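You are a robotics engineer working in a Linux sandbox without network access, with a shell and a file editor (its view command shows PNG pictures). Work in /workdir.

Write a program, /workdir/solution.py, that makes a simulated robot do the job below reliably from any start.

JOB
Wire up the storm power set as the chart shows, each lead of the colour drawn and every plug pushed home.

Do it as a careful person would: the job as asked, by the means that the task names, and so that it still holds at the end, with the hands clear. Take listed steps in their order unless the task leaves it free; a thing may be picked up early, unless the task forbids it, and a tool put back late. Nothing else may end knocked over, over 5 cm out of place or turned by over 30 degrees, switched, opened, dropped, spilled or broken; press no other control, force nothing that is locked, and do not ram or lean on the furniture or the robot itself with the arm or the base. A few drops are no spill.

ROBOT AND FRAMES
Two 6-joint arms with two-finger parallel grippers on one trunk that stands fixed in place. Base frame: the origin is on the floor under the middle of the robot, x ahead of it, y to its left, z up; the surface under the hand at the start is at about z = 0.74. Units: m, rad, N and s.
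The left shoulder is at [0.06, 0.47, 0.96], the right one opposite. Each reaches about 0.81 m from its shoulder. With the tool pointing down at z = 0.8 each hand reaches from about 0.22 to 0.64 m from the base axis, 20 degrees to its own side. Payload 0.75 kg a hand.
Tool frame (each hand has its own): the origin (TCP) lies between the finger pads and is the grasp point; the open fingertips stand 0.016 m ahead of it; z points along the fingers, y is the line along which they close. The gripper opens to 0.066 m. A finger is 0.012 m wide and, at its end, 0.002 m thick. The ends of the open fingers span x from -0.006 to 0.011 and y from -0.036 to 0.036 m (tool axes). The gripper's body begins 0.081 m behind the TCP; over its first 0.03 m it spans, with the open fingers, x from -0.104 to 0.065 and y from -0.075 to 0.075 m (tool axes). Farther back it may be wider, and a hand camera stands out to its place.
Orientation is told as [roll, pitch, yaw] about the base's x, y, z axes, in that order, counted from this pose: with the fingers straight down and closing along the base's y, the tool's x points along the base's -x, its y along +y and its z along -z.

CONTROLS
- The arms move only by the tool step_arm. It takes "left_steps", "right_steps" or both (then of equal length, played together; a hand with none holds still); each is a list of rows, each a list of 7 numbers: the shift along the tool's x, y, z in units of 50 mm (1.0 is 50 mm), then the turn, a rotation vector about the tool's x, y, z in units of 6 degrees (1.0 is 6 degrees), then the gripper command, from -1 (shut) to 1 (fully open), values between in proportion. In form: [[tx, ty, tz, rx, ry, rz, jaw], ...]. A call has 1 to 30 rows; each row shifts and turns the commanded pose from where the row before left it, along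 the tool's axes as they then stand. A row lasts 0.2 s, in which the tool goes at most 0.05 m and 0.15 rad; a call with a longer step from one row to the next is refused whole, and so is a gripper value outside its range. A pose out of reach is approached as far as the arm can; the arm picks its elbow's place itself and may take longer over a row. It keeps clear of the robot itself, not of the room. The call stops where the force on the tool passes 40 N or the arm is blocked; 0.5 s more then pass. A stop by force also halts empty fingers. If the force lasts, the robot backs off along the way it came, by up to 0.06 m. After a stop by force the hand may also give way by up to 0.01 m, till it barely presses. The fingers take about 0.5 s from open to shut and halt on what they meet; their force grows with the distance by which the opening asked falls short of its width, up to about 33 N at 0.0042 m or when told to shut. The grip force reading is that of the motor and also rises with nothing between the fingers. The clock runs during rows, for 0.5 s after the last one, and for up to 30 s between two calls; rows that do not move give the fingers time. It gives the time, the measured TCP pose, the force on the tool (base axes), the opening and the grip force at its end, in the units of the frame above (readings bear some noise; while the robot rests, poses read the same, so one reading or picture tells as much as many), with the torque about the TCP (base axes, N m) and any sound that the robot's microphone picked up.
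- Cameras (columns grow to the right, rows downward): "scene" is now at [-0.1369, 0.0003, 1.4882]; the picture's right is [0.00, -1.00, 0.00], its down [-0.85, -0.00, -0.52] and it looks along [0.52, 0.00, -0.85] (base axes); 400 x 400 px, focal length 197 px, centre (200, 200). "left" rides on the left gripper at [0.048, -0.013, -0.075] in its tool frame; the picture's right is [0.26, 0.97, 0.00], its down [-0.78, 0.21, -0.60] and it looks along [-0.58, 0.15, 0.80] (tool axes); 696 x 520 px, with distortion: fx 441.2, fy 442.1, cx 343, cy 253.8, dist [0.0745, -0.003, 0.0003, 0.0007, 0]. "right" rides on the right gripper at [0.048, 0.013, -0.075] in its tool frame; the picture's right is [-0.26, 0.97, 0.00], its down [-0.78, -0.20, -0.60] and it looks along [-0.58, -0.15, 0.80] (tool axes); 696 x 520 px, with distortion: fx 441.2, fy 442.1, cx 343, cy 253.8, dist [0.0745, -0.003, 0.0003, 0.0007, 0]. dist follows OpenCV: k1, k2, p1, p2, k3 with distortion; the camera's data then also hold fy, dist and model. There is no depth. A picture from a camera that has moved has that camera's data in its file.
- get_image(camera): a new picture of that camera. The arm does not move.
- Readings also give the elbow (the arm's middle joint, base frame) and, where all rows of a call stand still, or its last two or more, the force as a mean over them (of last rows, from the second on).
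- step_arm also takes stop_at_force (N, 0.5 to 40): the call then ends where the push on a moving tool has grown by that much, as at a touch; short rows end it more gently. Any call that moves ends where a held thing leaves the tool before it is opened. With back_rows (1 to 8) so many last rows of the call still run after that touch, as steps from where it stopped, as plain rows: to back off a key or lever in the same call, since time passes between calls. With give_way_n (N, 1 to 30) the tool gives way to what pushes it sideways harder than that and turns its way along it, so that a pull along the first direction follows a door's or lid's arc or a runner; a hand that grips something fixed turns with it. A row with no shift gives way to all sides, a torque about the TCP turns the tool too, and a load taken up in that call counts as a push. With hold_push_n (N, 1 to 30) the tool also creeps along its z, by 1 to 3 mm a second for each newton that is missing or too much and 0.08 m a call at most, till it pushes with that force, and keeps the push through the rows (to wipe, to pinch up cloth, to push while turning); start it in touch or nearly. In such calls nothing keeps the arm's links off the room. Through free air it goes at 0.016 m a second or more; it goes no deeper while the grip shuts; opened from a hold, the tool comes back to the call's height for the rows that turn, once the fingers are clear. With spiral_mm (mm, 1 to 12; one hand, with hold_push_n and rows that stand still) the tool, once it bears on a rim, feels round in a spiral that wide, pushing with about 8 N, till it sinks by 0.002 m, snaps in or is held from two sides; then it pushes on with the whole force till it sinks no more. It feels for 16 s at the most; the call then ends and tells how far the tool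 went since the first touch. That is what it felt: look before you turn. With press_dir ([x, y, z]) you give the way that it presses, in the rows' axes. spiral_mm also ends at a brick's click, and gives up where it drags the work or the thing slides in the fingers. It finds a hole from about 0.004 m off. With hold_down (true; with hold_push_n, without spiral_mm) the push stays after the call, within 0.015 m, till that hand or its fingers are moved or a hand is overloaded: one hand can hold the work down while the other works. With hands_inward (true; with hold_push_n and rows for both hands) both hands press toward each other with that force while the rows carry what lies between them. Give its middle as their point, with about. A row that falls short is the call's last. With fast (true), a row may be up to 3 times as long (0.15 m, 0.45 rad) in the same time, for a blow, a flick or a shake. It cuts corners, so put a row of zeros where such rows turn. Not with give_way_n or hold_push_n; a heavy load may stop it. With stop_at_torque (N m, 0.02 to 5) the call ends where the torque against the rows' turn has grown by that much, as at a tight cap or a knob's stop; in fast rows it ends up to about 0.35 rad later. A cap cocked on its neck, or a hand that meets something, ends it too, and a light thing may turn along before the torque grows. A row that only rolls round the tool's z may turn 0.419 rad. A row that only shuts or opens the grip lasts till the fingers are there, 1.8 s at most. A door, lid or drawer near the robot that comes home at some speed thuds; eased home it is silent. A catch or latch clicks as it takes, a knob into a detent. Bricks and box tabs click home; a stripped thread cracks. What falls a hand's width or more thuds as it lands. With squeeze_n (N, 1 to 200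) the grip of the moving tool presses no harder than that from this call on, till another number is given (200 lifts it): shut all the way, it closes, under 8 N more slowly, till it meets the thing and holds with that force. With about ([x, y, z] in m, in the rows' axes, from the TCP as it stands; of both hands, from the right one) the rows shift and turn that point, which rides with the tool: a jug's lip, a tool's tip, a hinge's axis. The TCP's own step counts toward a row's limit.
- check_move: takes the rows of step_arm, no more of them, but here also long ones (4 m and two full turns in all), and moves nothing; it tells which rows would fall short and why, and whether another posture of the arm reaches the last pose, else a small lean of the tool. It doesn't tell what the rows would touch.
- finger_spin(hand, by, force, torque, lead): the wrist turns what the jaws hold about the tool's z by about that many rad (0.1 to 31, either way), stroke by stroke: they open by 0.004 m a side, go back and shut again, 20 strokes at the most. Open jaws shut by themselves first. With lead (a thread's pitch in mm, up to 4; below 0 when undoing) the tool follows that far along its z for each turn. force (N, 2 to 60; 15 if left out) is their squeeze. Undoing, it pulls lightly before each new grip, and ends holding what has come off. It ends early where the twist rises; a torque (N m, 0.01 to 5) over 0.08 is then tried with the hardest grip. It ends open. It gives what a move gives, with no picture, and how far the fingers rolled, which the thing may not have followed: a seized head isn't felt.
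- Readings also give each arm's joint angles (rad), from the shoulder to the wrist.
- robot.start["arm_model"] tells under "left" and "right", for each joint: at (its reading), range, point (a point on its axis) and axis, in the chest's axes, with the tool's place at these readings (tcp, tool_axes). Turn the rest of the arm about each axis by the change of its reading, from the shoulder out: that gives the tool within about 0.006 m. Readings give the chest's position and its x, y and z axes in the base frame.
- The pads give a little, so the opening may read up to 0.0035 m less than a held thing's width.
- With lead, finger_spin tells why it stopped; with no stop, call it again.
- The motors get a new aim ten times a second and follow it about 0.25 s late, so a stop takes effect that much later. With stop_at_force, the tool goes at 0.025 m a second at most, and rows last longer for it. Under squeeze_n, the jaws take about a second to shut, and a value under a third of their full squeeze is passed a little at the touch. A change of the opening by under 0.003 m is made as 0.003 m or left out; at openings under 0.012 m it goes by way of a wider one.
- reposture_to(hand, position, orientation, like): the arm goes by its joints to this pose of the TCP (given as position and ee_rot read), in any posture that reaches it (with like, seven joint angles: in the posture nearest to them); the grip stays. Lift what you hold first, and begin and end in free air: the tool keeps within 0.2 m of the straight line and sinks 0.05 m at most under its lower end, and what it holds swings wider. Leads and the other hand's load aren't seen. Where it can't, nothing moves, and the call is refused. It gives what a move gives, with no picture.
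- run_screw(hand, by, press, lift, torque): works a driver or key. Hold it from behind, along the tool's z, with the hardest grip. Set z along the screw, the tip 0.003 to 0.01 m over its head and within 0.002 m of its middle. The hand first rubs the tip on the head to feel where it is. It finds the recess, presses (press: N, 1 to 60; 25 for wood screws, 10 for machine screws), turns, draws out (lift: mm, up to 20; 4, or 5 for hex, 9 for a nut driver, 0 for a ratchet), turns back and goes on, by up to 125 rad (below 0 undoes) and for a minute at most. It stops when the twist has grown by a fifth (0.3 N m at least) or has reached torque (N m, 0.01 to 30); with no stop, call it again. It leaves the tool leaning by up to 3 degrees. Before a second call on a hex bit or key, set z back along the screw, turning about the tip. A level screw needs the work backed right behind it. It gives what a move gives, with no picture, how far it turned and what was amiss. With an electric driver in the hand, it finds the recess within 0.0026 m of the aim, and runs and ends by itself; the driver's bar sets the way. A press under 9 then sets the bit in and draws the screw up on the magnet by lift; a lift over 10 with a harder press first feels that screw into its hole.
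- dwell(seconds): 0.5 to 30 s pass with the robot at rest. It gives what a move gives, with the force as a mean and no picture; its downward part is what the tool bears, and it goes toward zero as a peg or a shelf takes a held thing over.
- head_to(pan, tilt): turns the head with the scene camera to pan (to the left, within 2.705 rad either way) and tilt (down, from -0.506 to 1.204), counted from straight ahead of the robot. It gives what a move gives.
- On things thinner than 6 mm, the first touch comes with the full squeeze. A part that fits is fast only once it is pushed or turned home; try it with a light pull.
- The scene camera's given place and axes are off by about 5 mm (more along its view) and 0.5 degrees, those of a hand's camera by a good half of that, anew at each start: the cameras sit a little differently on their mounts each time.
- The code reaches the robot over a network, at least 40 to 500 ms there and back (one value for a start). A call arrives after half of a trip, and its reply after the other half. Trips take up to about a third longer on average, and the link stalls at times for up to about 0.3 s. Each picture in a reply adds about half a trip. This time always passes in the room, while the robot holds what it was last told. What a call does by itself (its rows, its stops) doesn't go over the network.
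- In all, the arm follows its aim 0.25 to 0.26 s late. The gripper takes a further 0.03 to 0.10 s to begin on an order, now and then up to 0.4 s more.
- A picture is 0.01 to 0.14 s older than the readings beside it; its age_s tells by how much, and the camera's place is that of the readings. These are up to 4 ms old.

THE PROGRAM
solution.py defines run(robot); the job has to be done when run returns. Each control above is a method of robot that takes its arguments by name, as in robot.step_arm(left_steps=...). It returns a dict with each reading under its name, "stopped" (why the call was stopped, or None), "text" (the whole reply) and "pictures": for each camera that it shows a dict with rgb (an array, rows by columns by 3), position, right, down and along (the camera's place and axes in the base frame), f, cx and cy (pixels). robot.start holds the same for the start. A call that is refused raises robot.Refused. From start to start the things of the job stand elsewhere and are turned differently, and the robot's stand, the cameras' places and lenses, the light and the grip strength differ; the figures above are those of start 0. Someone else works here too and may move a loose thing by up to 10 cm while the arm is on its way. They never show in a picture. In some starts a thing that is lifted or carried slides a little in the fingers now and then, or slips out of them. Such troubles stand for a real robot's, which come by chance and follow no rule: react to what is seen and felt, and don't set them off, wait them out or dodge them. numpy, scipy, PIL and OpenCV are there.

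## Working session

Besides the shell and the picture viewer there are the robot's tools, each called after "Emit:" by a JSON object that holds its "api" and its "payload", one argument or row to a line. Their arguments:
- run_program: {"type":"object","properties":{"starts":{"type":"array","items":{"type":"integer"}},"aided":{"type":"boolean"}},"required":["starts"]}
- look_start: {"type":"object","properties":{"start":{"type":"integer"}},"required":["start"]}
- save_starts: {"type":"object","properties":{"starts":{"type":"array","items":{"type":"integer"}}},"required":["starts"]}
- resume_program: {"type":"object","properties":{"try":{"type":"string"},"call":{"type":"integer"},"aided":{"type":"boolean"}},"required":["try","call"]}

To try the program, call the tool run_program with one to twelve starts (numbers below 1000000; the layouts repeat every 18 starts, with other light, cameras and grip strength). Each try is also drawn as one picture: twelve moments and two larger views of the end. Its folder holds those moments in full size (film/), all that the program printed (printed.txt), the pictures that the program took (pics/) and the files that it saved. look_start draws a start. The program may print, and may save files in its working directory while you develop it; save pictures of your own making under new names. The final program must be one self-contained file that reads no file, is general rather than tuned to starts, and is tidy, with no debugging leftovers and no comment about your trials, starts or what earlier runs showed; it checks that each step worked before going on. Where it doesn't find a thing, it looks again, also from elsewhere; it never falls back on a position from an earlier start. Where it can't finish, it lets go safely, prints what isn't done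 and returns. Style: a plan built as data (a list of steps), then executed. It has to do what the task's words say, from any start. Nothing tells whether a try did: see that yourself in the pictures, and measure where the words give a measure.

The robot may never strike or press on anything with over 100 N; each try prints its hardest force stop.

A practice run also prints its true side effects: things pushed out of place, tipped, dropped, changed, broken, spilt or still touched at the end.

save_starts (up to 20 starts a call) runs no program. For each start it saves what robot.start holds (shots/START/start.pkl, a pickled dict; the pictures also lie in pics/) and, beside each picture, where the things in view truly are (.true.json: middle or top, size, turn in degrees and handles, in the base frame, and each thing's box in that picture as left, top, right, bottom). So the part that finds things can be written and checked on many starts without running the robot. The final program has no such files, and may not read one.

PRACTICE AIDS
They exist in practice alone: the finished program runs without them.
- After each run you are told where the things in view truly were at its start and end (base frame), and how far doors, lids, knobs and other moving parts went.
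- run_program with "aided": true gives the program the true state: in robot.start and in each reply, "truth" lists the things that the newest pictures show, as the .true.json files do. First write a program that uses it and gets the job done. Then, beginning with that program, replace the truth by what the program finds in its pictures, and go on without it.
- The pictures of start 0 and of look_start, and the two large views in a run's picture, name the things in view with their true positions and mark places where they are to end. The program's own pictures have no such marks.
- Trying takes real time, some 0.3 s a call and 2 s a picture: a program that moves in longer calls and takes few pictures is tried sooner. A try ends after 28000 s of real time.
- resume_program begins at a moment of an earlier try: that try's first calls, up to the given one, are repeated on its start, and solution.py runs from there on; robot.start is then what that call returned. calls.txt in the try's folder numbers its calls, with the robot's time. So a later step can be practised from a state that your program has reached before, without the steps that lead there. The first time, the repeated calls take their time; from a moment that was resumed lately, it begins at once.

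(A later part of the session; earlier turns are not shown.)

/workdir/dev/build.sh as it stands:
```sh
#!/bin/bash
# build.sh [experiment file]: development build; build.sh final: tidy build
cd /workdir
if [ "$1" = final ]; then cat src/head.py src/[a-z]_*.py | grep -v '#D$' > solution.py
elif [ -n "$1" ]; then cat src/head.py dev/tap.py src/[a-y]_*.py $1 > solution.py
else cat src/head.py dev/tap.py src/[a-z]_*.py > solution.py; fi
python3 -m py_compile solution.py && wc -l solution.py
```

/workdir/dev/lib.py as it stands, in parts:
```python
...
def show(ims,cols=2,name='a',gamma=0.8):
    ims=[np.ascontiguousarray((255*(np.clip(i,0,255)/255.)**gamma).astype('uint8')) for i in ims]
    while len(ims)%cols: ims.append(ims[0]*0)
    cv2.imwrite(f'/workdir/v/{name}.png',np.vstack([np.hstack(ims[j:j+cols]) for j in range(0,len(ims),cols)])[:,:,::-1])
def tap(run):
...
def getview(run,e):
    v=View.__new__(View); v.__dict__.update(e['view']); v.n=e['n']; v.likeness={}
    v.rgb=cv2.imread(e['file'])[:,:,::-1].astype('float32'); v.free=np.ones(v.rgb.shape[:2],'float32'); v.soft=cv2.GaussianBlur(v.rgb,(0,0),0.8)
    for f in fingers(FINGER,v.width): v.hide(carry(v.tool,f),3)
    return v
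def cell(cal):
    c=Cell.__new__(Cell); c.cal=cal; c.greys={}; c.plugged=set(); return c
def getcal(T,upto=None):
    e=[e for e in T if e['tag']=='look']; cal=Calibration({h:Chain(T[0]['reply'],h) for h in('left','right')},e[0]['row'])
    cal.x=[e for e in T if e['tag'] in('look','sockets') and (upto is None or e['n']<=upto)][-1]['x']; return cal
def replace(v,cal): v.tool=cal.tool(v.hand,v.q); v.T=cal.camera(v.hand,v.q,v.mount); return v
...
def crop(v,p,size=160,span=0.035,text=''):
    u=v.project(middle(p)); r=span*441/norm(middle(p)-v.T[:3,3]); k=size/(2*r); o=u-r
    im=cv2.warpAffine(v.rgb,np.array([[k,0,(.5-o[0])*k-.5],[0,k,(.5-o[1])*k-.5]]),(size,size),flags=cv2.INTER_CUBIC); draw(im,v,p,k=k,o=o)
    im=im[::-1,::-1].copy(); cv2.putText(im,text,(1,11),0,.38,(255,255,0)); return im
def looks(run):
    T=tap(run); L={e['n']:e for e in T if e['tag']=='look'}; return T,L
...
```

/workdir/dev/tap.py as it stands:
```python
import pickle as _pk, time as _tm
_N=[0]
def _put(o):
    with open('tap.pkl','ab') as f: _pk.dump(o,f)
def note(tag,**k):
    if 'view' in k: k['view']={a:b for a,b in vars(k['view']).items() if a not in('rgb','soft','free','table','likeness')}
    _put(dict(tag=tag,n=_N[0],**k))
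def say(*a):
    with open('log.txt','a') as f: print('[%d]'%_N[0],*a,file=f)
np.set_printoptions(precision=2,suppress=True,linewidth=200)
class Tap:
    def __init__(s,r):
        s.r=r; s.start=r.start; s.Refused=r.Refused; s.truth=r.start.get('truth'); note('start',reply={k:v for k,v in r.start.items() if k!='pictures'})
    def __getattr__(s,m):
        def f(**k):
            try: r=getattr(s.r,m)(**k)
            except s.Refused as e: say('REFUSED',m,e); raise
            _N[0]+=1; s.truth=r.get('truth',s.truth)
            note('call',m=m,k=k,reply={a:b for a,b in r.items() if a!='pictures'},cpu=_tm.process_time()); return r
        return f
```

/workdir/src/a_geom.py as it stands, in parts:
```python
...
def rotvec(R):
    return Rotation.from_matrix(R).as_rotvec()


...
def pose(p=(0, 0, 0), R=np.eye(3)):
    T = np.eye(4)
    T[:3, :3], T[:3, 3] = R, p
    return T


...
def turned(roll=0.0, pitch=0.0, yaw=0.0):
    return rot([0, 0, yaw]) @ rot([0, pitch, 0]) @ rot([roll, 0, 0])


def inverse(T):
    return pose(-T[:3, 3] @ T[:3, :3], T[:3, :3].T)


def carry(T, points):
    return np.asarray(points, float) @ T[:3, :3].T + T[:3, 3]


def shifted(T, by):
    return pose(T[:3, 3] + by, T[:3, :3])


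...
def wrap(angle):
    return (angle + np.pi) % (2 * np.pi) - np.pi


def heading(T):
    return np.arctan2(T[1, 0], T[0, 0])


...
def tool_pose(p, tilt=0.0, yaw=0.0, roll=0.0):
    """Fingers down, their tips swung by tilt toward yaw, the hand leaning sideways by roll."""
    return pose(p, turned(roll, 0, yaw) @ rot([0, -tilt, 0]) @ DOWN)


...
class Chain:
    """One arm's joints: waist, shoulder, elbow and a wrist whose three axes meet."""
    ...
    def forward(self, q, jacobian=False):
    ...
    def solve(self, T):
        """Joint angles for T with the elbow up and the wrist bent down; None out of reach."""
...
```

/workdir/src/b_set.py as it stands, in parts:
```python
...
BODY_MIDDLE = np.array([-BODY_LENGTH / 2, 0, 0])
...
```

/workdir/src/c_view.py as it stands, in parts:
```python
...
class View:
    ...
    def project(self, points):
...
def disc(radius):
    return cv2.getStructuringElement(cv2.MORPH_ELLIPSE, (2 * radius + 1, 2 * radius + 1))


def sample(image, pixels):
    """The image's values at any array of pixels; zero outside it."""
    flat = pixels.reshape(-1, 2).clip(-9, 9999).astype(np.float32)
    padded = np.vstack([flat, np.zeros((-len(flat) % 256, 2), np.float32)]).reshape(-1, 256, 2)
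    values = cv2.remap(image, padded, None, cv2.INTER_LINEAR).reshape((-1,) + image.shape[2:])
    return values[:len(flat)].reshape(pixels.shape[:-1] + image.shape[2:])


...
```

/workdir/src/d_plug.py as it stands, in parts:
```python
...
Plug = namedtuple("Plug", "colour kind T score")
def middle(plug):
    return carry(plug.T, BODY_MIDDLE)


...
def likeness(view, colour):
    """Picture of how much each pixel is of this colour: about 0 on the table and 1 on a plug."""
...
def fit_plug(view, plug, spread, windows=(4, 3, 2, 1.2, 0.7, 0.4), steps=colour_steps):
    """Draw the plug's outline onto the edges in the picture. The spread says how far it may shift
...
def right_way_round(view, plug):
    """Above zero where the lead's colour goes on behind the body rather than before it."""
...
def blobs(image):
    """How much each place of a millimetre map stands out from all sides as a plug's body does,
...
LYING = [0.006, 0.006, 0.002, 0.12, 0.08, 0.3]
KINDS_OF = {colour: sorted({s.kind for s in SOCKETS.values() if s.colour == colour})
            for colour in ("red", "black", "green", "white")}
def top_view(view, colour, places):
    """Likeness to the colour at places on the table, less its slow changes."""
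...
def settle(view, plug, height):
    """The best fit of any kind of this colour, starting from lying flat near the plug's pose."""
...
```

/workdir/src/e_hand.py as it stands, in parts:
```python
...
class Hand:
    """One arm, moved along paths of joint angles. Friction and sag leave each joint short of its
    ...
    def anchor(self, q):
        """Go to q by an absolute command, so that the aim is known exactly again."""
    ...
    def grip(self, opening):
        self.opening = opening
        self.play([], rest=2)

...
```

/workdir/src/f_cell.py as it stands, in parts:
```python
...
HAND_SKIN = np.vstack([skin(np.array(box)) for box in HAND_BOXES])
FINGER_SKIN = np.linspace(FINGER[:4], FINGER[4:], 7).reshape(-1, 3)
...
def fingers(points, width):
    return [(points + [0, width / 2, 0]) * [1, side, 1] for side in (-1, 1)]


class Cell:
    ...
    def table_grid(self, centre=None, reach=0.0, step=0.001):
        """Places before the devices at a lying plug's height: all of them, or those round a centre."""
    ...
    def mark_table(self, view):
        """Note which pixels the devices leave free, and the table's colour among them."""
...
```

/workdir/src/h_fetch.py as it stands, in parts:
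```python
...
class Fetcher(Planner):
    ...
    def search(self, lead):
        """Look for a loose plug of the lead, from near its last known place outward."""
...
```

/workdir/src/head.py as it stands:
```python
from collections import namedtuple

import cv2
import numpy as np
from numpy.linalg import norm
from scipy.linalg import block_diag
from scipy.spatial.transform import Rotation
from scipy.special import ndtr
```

```bash
cd /workdir/dev && wc -l ../src/*.py | tail -12 && python3 - <<'E'
from lib import *
import re
T=tap('022_start0'); ch=Chain(T[0]['reply'],'left'); base=ch.points[1]; print(base)
out=[]
for e in T:
    if e['tag']!='probe': continue
    m=re.search(r"row (\d+): the arm would meet",e['text'])
    if not m:
        m2=re.search(r"\(row (\d+): (.{30})",e['text']); 
        if m2: print('other',e['az'],e['z'],e['yaw'],e['tilt'],m2.group(1),m2.group(2))
        continue
    P=e['P'][int(m.group(1))-1]; q=ch.solve(P); S=carry(P,HAND_SKIN)
    out.append((q[2],e['az'],e['z'],e['yaw'],e['tilt'],norm(P[:2,3]-base[:2]),norm(carry(P,ch.wrist)[:2]-base[:2]),norm(S[:,:2]-base[:2],axis=1).min(),q[1],q[3],q[4],q[5]))
out.sort(); print(len(out)); np.set_printoptions(precision=3); print(np.array(out)[::3])
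E
```

```text
  137 ../src/a_geom.py
   55 ../src/b_set.py
  238 ../src/c_view.py
  200 ../src/d_plug.py
  101 ../src/e_hand.py
  213 ../src/f_cell.py
   89 ../src/g_grasp.py
  195 ../src/h_fetch.py
    9 ../src/head.py
  159 ../src/i_insert.py
   17 ../src/z_plan.py
 1413 total
[0.06 0.47 0.96]
other -0.4 0.755 0 0.6 15 joint 6 at its end (1 is at th
other -0.4 0.755 -0.8 0.6 15 joint 6 at its end (1 is at th
other -0.9 0.755 -0.8 0.6 1 the arm can't take that pose f
other -0.9 0.81 -0.8 0.6 1 the arm can't take that pose f
104
[[ 1.911 -0.9    0.755  1.57   0.6    0.3    0.394  0.261  0.63  -0.295  1.159  2.844]
 [ 2.079 -0.9    0.755  1.57   0.35   0.3    0.356  0.233  0.495 -0.235  0.881  2.767]
 [ 2.192 -0.9    0.81   1.57   0.35   0.27   0.326  0.203  0.277 -0.213  0.986  2.746]
 [ 2.305 -0.9    0.81   0.8    0.35   0.28   0.297  0.206  0.211 -0.459  0.807  2.28 ]
 [ 2.365 -0.9    0.755  0.     0.35   0.32   0.283  0.221  0.37  -0.929  0.388  1.955]
 [ 2.377 -0.9    0.755  0.8    0.     0.28   0.28   0.203  0.322  0.002  0.443  1.697]
 [ 2.43  -0.9    0.81   0.     0.6    0.32   0.265  0.21   0.221 -1.169  0.618  2.265]
 [ 2.433 -0.9    0.81  -2.2    0.     0.26   0.26   0.18   0.087 -0.001  0.621 -1.299]
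 [ 2.477 -0.9    0.755 -0.8    0.35   0.32   0.252  0.207  0.324 -1.712  0.044  1.831]
 [ 2.497 -0.4    0.81   1.57   0.6    0.18   0.247  0.127  0.185 -0.473  0.982  2.774]
 [ 2.53  -0.9    0.86   1.57   0.6    0.13   0.229  0.091 -0.045 -0.213  1.233  2.91 ]
 [ 2.567 -0.4    0.755 -2.2    0.6    0.17   0.224  0.107  0.39   0.67   0.735 -2.939]
 [ 2.594 -0.4    0.755  0.8    0.6    0.23   0.216  0.139  0.384 -1.211  0.64   2.867]
 [ 2.608 -0.4    0.81  -2.2    0.6    0.16   0.216  0.098  0.125  0.536  0.923 -2.774]
 [ 2.633 -0.9    0.86   0.8    0.6    0.15   0.199  0.083 -0.133 -0.488  1.118  2.619]
 [ 2.64  -0.4    0.86   1.57   0.35   0.15   0.187  0.085 -0.258 -0.3    1.021  2.503]
 [ 2.665 -0.4    0.755 -1.57   0.     0.2    0.2    0.119  0.194 -0.002  0.283 -1.168]
 [ 2.669 -0.4    0.86  -2.2    0.35   0.15   0.178  0.078 -0.291  0.34   0.996 -2.403]
 [ 2.687 -0.9    0.86   0.8    0.35   0.15   0.173  0.076 -0.312 -0.363  0.981  2.338]
 [ 2.699 -0.4    0.755  0.     0.     0.19   0.19   0.118  0.18   0.002  0.263  0.398]
 [ 2.705 -0.4    0.86   0.8    0.     0.16   0.16   0.079 -0.407  0.001  0.844  1.198]
 [ 2.705 -0.9    0.86  -2.2    0.6    0.17   0.177  0.089 -0.202  0.666  1.005 -2.431]
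 [ 2.705 -0.4    0.86  -2.2    0.     0.16   0.16   0.081 -0.408 -0.001  0.844 -1.799]
 [ 2.711 -0.4    0.81  -2.2    0.     0.18   0.18   0.101 -0.123 -0.001  0.553 -1.799]
 [ 2.731 -0.4    0.81   0.8    0.35   0.19   0.177  0.102 -0.071 -0.667  0.586  2.147]
 [ 2.737 -0.9    0.86  -2.2    0.35   0.16   0.156  0.079 -0.376  0.449  0.891 -2.04 ]
 [ 2.744 -0.4    0.81  -0.8    0.     0.17   0.17   0.098 -0.152 -0.     0.55  -0.4  ]
 [ 2.762 -0.9    0.86  -1.57   0.     0.14   0.14   0.072 -0.494 -0.001  0.874 -0.67 ]
 [ 2.79  -0.4    0.86  -0.8    0.     0.13   0.13   0.058 -0.542 -0.     0.894 -0.4  ]
 [ 2.81  -0.4    0.81   0.     0.     0.15   0.15   0.078 -0.216  0.001  0.549  0.398]
 [ 2.82  -0.9    0.86   0.     0.6    0.18   0.141  0.072 -0.332 -0.841  0.858  2.207]
 [ 2.888 -0.4    0.81  -0.8    0.35   0.19   0.13   0.074 -0.211  0.854  0.262 -1.415]
 [ 2.918 -0.4    0.86  -0.8    0.35   0.15   0.091  0.035 -0.707  0.352  0.69  -0.943]
 [ 2.951 -0.4    0.86  -0.8    0.6    0.19   0.097  0.042 -0.544  0.988  0.542 -1.691]
 [ 3.    -0.9    0.86  -0.8    0.6    0.19   0.079  0.031 -0.66  -0.569  0.255  0.756]]
```

```bash
cd /workdir/dev && python3 - <<'E'
from lib import *
import re
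T=tap('022_start0'); ch=Chain(T[0]['reply'],'left'); base=ch.points[1]
for az in (-0.4,-0.9):
  for z in (0.755,0.81,0.86):
    s=''
    for e in T:
        if e['tag']!='probe' or e['az']!=az or e['z']!=z: continue
        m=re.search(r"row (\d+): the arm would meet",e['text'])
        if m: P=e['P'][int(m.group(1))-1]; s+=' %d/%.1f'%(P[0,3]*1e3,ch.solve(P)[2])
        else: s+=' -'
        if e['tilt']==0.6: s+=' |'
    print(az,z,s)
E
```

```text
-0.4 0.755  235/2.7 262/2.8 - | 235/2.7 253/2.8 - | 244/2.7 244/2.7 244/2.7 | 244/2.7 226/2.6 216/2.6 | 235/2.7 253/2.7 272/2.6 | 244/2.7 244/2.5 244/2.4 |
-0.4 0.81  198/2.8 226/2.9 235/3.0 | 216/2.7 235/2.9 244/3.0 | 226/2.7 235/2.7 235/2.7 | 226/2.7 216/2.7 207/2.6 | 216/2.7 235/2.7 244/2.7 | 226/2.7 226/2.6 226/2.5 |
-0.4 0.86  170/2.8 198/2.9 216/3.0 | 180/2.8 198/2.9 235/3.0 | 207/2.7 207/2.8 216/2.7 | 207/2.7 198/2.7 198/2.6 | 207/2.7 216/2.7 216/2.7 | 207/2.7 198/2.6 198/2.6 |
-0.9 0.755  234/2.4 259/2.4 271/2.4 | 234/2.4 259/2.5 - | 246/2.3 246/2.5 246/2.6 | 240/2.3 228/2.4 215/2.5 | 234/2.4 259/2.2 271/2.0 | 246/2.3 246/2.1 246/1.9 |
-0.9 0.81  190/2.6 203/2.7 259/2.4 | 221/2.4 234/2.6 - | 228/2.4 228/2.6 234/2.6 | 221/2.4 215/2.5 215/2.5 | 221/2.4 234/2.3 246/2.2 | 221/2.4 228/2.2 234/2.0 |
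-0.9 0.86  153/2.7 165/2.8 172/2.8 | 134/2.8 153/2.9 178/3.0 | 147/2.8 159/2.9 172/2.9 | 159/2.7 159/2.7 165/2.7 | 159/2.7 153/2.7 153/2.6 | 147/2.8 141/2.6 141/2.5 |
```

```bash
cd /workdir && cat > dev/e7.py <<'E'
def run(robot):
    robot=Tap(robot); h=Hand(robot,'left'); h.anchor(h.chain.solve(tool_pose([0.36,0.25,0.9]))); T0=h.chain.forward(h.aim); g=np.random.default_rng(1)
    for w in (0.031,0.066,0.013):
        h.grip(w)
        for k in range(150 if w==0.031 else 60):
            y,z,yaw,tilt,lean=g.choice([0.1,0.2,0.28]),g.choice([0.755,0.755,0.775,0.81,0.84]),g.uniform(-2.4,1.6),g.uniform(0,0.6),g.uniform(-0.35,0.35)
            P=[tool_pose([x,y,z],tilt,yaw,lean) for x in np.arange(0.31,0.166,-0.005)]
            rows=[]; now=T0
            for T in P:
                s=inverse(now)@T; now=T; rows.append([*(s[:3,3]/0.05).tolist(),*np.degrees(rotvec(s[:3,:3])/6).tolist(),2*w/0.066-1])
            try: r=robot.check_move(left_steps=rows)
            except robot.Refused: continue
            note('probe',w=w,y=y,z=z,yaw=yaw,tilt=tilt,lean=lean,text=r['text'],P=P)
E
dev/build.sh dev/e7.py
```

```text
1429 solution.py
```

Emit:
{"api": "run_program", "payload": {
  "starts": [0],
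  "aided": true
}}

```text
start 0: the program ran to its end; ended at 45 s after 274 calls; force stops 0; side effects: none; picture: runs/023_start0/film.png
truly, at the start (base frame, m): red lead middle [0.294, 0.379, 0.742]; red plug middle [0.364, 0.257, 0.746], turned -160.0 degrees; red plug middle [0.319, 0.241, 0.746], turned -160.0 degrees; green lead middle [0.433, -0.106, 0.746]; green plug middle [0.434, 0.009, 0.746], turned -13.0 degrees; green plug middle [0.481, -0.002, 0.746], turned -13.0 degrees; black lead middle [0.476, 0.289, 0.742]; black plug middle [0.473, 0.145, 0.746], turned 159.0 degrees; black plug middle [0.428, 0.163, 0.746], turned 159.0 degrees; red lead middle [0.52, -0.404, 0.742]; red plug middle [0.479, -0.285, 0.746], turned 30.0 degrees; red plug middle [0.521, -0.26, 0.746], turned 30.0 degrees; white lead middle [0.4, -0.034, 0.742]; white plug middle [0.463, -0.133, 0.746], turned -159.0 degrees; white plug middle [0.418, -0.15, 0.746], turned -160.0 degrees; black lead middle [0.352, -0.366, 0.742]
truly, at the end (base frame, m): red lead middle [0.294, 0.379, 0.742]; red plug middle [0.364, 0.257, 0.746], turned -160.0 degrees; red plug middle [0.319, 0.241, 0.746], turned -160.0 degrees; green lead middle [0.433, -0.106, 0.746]; green plug middle [0.434, 0.009, 0.746], turned -13.0 degrees; green plug middle [0.481, -0.002, 0.746], turned -13.0 degrees; black lead middle [0.476, 0.289, 0.742]; black plug middle [0.473, 0.145, 0.746], turned 159.0 degrees; black plug middle [0.428, 0.163, 0.746], turned 159.0 degrees; red lead middle [0.52, -0.404, 0.742]; red plug middle [0.479, -0.285, 0.746], turned 30.0 degrees; red plug middle [0.521, -0.26, 0.746], turned 30.0 degrees; white lead middle [0.4, -0.034, 0.742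]; white plug middle [0.463, -0.133, 0.746], turned -159.0 degrees; white plug middle [0.418, -0.15, 0.746], turned -160.0 degrees; black lead middle [0.352, -0.366, 0.742]
```

```bash
cd /workdir/dev && cat > t35.py <<'E'
from lib import *
import re
from scipy.optimize import least_squares
T=tap('023_start0'); D=[]
for e in T:
    if e['tag']!='probe': continue
    m=re.search(r"\(row (\d+): the arm would meet",e['text'])
    if m and int(m.group(1))>1: D.append((e['w'],shifted(e['P'][int(m.group(1))-1],[0.0025,0,0]),e))
print(len(D))
# limit as a function of a point of the hand: x of the point at the limit
for z in (0.755,0.775,0.81,0.84):
  for w in (0.013,0.031,0.066):
    S=[d for d in D if d[2]['z']==z and d[0]==w]
    if len(S)<8: continue
    best=min(((np.std([carry(P,[[0,a,-s],[0,-a,-s]])[:,0].min() for _,P,_ in S]),s,a,np.mean([carry(P,[[0,a,-s],[0,-a,-s]])[:,0].min() for _,P,_ in S])) for s in np.arange(0,0.16,0.005) for a in np.arange(0,0.08,0.005)))
    print(z,w,len(S),np.array(best)*1e3)
def f(x,D):
    out=[]
    for w,P,_ in D:
        C=carry(P,[[x[6],x[3]+x[5]*w,-x[2]],[x[6],-x[3]-x[5]*w,-x[2]]])
        out.append((np.hypot(np.maximum(C[:,0]-x[0],1e-4),np.maximum(C[:,2]-x[1],0))).min()-x[4])
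    return np.array(out)
E=[d for d in D if d[2]['z']<0.82]
r=least_squares(f,[0.15,0.8,0.07,0.01,0.07,0.1,0],args=(E,),loss='soft_l1',f_scale=0.002); np.set_printoptions(precision=4); print(r.x,np.percentile(f(r.x,E),[0,5,25,50,75,95,100])*1e3)
E
python3 t35.py
```

```text
253
0.755 0.013 25 [  6.92  90.    20.   227.02]
0.755 0.031 55 [  6.44  90.    25.   222.54]
0.755 0.066 17 [  4.06  85.    25.   224.51]
0.775 0.013 11 [ 11.65 120.    30.   203.97]
0.775 0.031 30 [  8.71 110.    20.   214.77]
0.775 0.066 9 [  2.78  75.    35.   213.69]
0.81 0.013 9 [  6.29  55.    10.   198.1 ]
0.81 0.031 28 [  5.46  60.    20.   196.33]
0.81 0.066 14 [  3.98  70.    50.   185.91]
0.84 0.013 10 [  0.84  10.     5.   186.05]
0.84 0.031 30 [  2.21  10.    15.   185.64]
0.84 0.066 15 [  1.84  25.    20.   195.88]
[ 0.1648  0.8256  0.085   0.0151  0.0692  0.0269 -0.0044] [-26.1047 -15.4455  -5.5054   0.3718   3.7841   9.4046  24.0089]
```

```bash
cd /workdir/dev && cat >> t35.py <<'E'
np.set_printoptions(precision=1)
for z in (0.755,0.775,0.81):
  for y in (0.1,0.2,0.28):
    S=[d for d in D if d[2]['z']==z and d[2]['y']==y]
    A=np.array([[1,P[0,2],abs(P[0,1]),abs(P[0,0]),P[0,0],w-0.031,1+P[2,2]] for w,P,_ in S]); b=np.array([P[0,3] for _,P,_ in S])
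    x=np.linalg.lstsq(A,b,rcond=None)[0]; print(z,y,len(S),x*1e3,'%.1f %.1f'%(np.std(A@x-b)*1e3,np.max(b-A@x)*1e3))
def f(x,D):
    out=[]
    for w,P,_ in D:
        S=np.vstack([HAND_SKIN]+fingers(FINGER_SKIN,w)); C=carry(P,S)
        out.append((np.hypot(np.maximum(C[:,0]-x[0],1e-4),np.maximum(C[:,2]-x[1],0))).min()-x[2])
    return np.array(out)
r=least_squares(f,[0.18,0.8,0.02],args=(E,),loss='soft_l1',f_scale=0.002); np.set_printoptions(precision=4); print(r.x,np.percentile(f(r.x,E),[0,5,25,50,75,95,100])*1e3)
E
python3 t35.py | tail -10
```

```text
0.755 0.1 27 [248.3  94.4   8.5 -15.8   3.9  33.7 -55.5] 5.3 8.3
0.755 0.2 40 [240.6  96.6  10.8  -9.6   3.3 -76.5 -24.6] 5.5 8.5
0.755 0.28 30 [244.7 101.    5.1 -15.2   3.2  87.5  20.7] 5.8 8.6
0.775 0.1 22 [259.8 108.2 -11.4 -24.2  16.8  94.6  -8.4] 7.2 13.0
0.775 0.2 17 [233.6 114.5  -0.6  -4.   11.6 168.9   9.5] 8.2 12.4
0.775 0.28 11 [ 151.3  121.9   71.6   39.1   10.  -210.   113.8] 6.4 7.8
0.81 0.1 16 [160.1  60.2  52.1  26.7   3.8 267.1  22.1] 5.5 9.6
0.81 0.2 21 [196.3  68.9  14.3  -0.2  -0.3 479.8  36.2] 4.0 8.0
0.81 0.28 14 [170.9  47.9  39.   13.3   3.4 391.4  70.7] 3.4 4.2
[0.1971 0.8415 0.0001] [-0. -0. -0. -0. -0. -0. -0.]
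```

```bash
cd /workdir/dev && cat > t36.py <<'E'
from lib import *
import re
T=tap('023_start0'); D=[]; sb=[]
for e in T:
    if e['tag']!='probe': continue
    m=re.search(r"\(row (\d+): the arm would meet the robot's body; short by ([\d.]+) m",e['text'])
    if m and int(m.group(1))>1: D.append((e['w'],e['P'][int(m.group(1))-1],e,float(m.group(2)),int(m.group(1))))
print(np.unique([d[3] for d in D],return_counts=True)); print(np.unique([d[4] for d in D if d[2]['z']==0.755],return_counts=True))
S=sorted([d for d in D if d[2]['z']==0.755],key=lambda d:d[1][0,2])
for d in S[::3]: P=d[1]; print('%.3f zx %.2f yx %.2f xx %.2f  x %.0f res %.0f'%(d[0],P[0,2],P[0,1],P[0,0],P[0,3]*1e3,P[0,3]*1e3-95*P[0,2]),d[3])
E
python3 t36.py
```

```text
(array([0.  , 0.  , 0.01, 0.01, 0.01, 0.01]), array([38, 51, 48, 51, 42, 23]))
(array([ 6,  7,  8,  9, 10, 11, 12, 13, 14, 15, 16, 17, 18, 19, 20, 21, 22, 23, 24]), array([ 1,  2,  2, 10,  5, 12, 14,  9, 15,  4,  4,  3,  5,  3,  2,  1,  2,  1,  2]))
0.031 zx -0.45 yx 0.79 xx 0.42  x 195 res 238 0.006
0.066 zx -0.31 yx 0.94 xx 0.12  x 220 res 250 0.003
0.066 zx -0.25 yx -0.96 xx -0.12  x 220 res 244 0.006
0.031 zx -0.23 yx 0.94 xx -0.27  x 210 res 232 0.004
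0.013 zx -0.18 yx 0.95 xx -0.27  x 235 res 252 0.004
0.031 zx -0.15 yx 0.69 xx 0.71  x 225 res 239 0.006
0.031 zx -0.10 yx -0.99 xx -0.12  x 240 res 249 0.006
0.031 zx -0.03 yx 0.87 xx 0.49  x 245 res 248 0.004
0.031 zx -0.02 yx 0.46 xx -0.89  x 235 res 237 0.003
0.031 zx 0.01 yx 0.42 xx -0.91  x 235 res 234 0.006
0.031 zx 0.01 yx 1.00 xx 0.09  x 250 res 249 0.006
0.013 zx 0.05 yx 1.00 xx -0.06  x 255 res 250 0.003
0.013 zx 0.09 yx -0.15 xx -0.99  x 240 res 232 0.006
0.031 zx 0.10 yx -1.00 xx 0.03  x 255 res 246 0.007
0.031 zx 0.11 yx -0.75 xx -0.65  x 245 res 234 0.008
0.013 zx 0.12 yx -0.97 xx -0.21  x 260 res 248 0.006
0.031 zx 0.14 yx -0.11 xx -0.99  x 245 res 232 0.006
0.013 zx 0.15 yx -0.03 xx -0.99  x 245 res 231 0.008
0.066 zx 0.16 yx -0.79 xx -0.59  x 255 res 240 0.005
0.031 zx 0.17 yx 0.83 xx 0.53  x 260 res 244 0.007
0.013 zx 0.20 yx -0.19 xx -0.96  x 250 res 231 0.004
0.031 zx 0.21 yx -0.59 xx -0.78  x 245 res 225 0.007
0.013 zx 0.22 yx -0.78 xx -0.58  x 260 res 239 0.004
0.031 zx 0.27 yx 0.72 xx -0.64  x 260 res 235 0.007
0.031 zx 0.28 yx 0.26 xx -0.93  x 260 res 234 0.004
0.013 zx 0.30 yx -0.52 xx -0.80  x 245 res 217 0.008
0.013 zx 0.33 yx -0.84 xx -0.43  x 275 res 244 0.004
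0.066 zx 0.33 yx -0.49 xx -0.81  x 255 res 223 0.004
0.013 zx 0.38 yx 0.50 xx -0.78  x 265 res 229 0.003
0.066 zx 0.42 yx 0.47 xx -0.77  x 265 res 225 0.006
0.066 zx 0.45 yx 0.34 xx -0.82  x 270 res 227 0.003
0.013 zx 0.48 yx 0.32 xx -0.82  x 270 res 224 0.004
0.066 zx 0.58 yx -0.24 xx -0.78  x 270 res 215 0.004
```

```bash
cd /workdir/dev && cat >> t36.py <<'E'
ch=Chain(T[0]['reply'],'left'); print()
from scipy.optimize import linprog
S=[d for d in D if d[2]['z']<0.82 and ch.solve(d[1])[2]<2.6]
F=lambda P:[1,P[0,2],abs(P[0,1]),max(P[0,2],0),P[2,3]-0.755,P[0,1]*P[2,1]]
A=np.array([F(d[1]) for d in S]); b=np.array([d[1][0,3]+d[3]-0.002 for d in S]); w=np.array([3 if d[2]['z']==0.755 else 0.3 for d in S])
np.set_printoptions(precision=3)
for cols in ([0,1,2,4],[0,1,2,3,4],[0,1,2,4,5]):
    r=linprog((A[:,cols]*w[:,None]).sum(0),A_ub=-A[:,cols],b_ub=-b,bounds=(None,None)); print(cols,r.x,np.percentile((A[:,cols]@r.x-b)[w>1],[5,50,95])*1e3)
E
python3 t36.py | tail -3
```

```text
[0, 1, 2, 4] [ 0.238  0.081  0.017 -0.143] [ 0.9    6.413 21.193]
[0, 1, 2, 3, 4] [ 0.239  0.094  0.016 -0.017 -0.082] [ 0.037  5.019 19.685]
[0, 1, 2, 4, 5] [ 0.238  0.081  0.016 -0.118  0.006] [ 0.484  5.714 20.045]
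```

```bash
cd /workdir && cat > dev/sub.py <<'E'
def sub(f,a,b):
    f='/workdir/src/'+f if '/' not in f else f
    s=open(f).read(); assert s.count(a)==1,(f,a,s.count(a)); open(f,'w').write(s.replace(a,b))
def between(f,a,b,new):
    f='/workdir/src/'+f if '/' not in f else f
    s=open(f).read(); assert s.count(a)==1,(f,a,s.count(a)); i=s.index(a); j=len(s) if b is None else s.index(b,i+1); open(f,'w').write(s[:i]+new+s[j:])
E
cd dev && python3 - <<'E'
from sub import *
between('d_plug.py','def top_view(','def settle(','''def top_view(view, colour, places):
    """Likeness to the colour at places on the table, less its slow changes. Only what has that colour
    at a plug's top and at its bottom counts, and thin gaps, as from a lead lying across, are bridged."""
    shown = sample(view.free * view.table, view.project(places)) > 0.9
    image, low, high = (np.where(shown, sample(likeness(view, colour), view.project(places + [0, 0, z])), 0)
                        .astype(np.float32) for z in (0, -0.004, 0.004))
    coarse = cv2.medianBlur((image[::4, ::4] * 50 + 128).clip(0, 255).astype(np.uint8), 13)
    ground = cv2.resize((coarse.astype(np.float32) - 128) / 50, image.shape[::-1])
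    image = np.min([cv2.morphologyEx(layer, cv2.MORPH_CLOSE, disc(3)) for layer in (image, low, high)], 0)
    return np.where(shown, image - ground, 0).clip(0, 1).astype(np.float32)


def find_plugs(view, colour, places, least=0.45):
    """The plugs of a colour that lie within a millimetre grid of places at the height of their axes."""
    (best, yaws), places, plugs = blobs(top_view(view, colour, places)), places[::2, ::2], []
    ahead = places[1, 0] - places[0, 0]
    for _ in range(6):
        i, j = np.unravel_index(best.argmax(), best.shape)
        if best[i, j] < least:
            break
        best[max(i - 5, 0):i + 6, max(j - 5, 0):j + 6] = 0
        yaw = yaws[i, j] + np.arctan2(ahead[1], ahead[0])
        guesses = [Plug(colour, KINDS_OF[colour][0], pose(places[i, j], turned(yaw=yaw + flip)) @ pose(-BODY_MIDDLE), 0)
                   for flip in (0, np.pi)]
        if all(norm(places[i, j] - middle(plug)) > 0.013 or plug.score < 0.75 for plug in plugs):
            fits = [fit_plug(view, guess, LYING, (4, 3, 1.5)) for guess in guesses]
            fits.sort(key=lambda fit: -fit.score - 0.2 * right_way_round(view, fit))
            for fit in fits:
                if fit.score > 0.25:
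                    plugs.append(settle(view, fit, places[i, j, 2]))
                    if plugs[-1].score > 0.75:
                        break
    return distinct(plugs)


def distinct(plugs):
    """The plausible fits, and of those that overlap the best."""
    plugs = sorted((plug for plug in plugs if plug.score > 0.55), key=lambda plug: -plug.score)
    return [plug for k, plug in enumerate(plugs) if all(norm(middle(plug) - middle(p)) > 0.012 for p in plugs[:k])]


''')
E
cat > t37.py <<'E'
from lib import *
ims=[]
for a in sys.argv[1:]:
    run,ns=a.split(':'); run=run.replace('s','_start'); T,L=looks(run); c=cell(getcal(T))
    for n in map(int,ns.split(',')):
        v=getview(run,L[n]); g=v.grey; c.mark_table(v); v.grey=g; e=[e for e in T if e['n']==n and e['tag']=='found'][0]; w=Plug(*e['wanted']); t=time.time()
        G=c.table_grid(middle(w),0.08); F=find_plugs(v,w.colour,G,0.25); t=time.time()-t
        s=settle(v,w,G[0,0,2])
        print(run,n,'%.1fs'%t,['%s %.2f %d %d'%(p.kind,p.score,norm(middle(p)-middle(w))*1e3,np.degrees(wrap(heading(p.T)-heading(w.T)))) for p in F],'seed %.2f'%s.score,'blob %.2f'%blobs(top_view(v,w.colour,G))[0].max())
        tv=cv2.resize(top_view(v,w.colour,G),(220,220))[::-1,::-1]; ims+=[crop(v,F[0] if F else s,220,0.05,str(n)),np.dstack([tv]*3)*255]
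show(ims,6)
E
rm -f ../v/a.png; python3 t37.py 020s1:98,126,130 020s8:106 020s12:55,104,112,124,130,136 020s16:83,133
```

```text
020_start1 98 1.1s ['banana 0.67 3 -1'] seed 0.67 blob 0.91
020_start1 126 0.6s [] seed 0.80 blob 0.67
020_start1 130 0.4s [] seed 0.76 blob 0.65
020_start8 106 0.5s ['banana 0.88 16 -42'] seed 0.12 blob 0.68
020_start12 55 1.0s ['barrel 0.87 44 -29'] seed 0.00 blob 0.93
020_start12 104 0.2s ['barrel 0.88 0 0'] seed 0.88 blob 0.88
020_start12 112 0.5s ['barrel 0.81 2 2'] seed 0.81 blob 0.86
020_start12 124 0.2s ['barrel 0.80 2 2'] seed 0.81 blob 0.85
020_start12 130 0.5s ['barrel 0.89 1 0'] seed 0.88 blob 0.90
020_start12 136 0.5s ['barrel 0.89 1 0'] seed 0.90 blob 0.91
020_start16 83 1.2s ['usb 0.64 33 -19'] seed 0.22 blob 0.61
020_start16 133 0.2s ['usb 0.78 5 -28'] seed 0.79 blob 0.96
```

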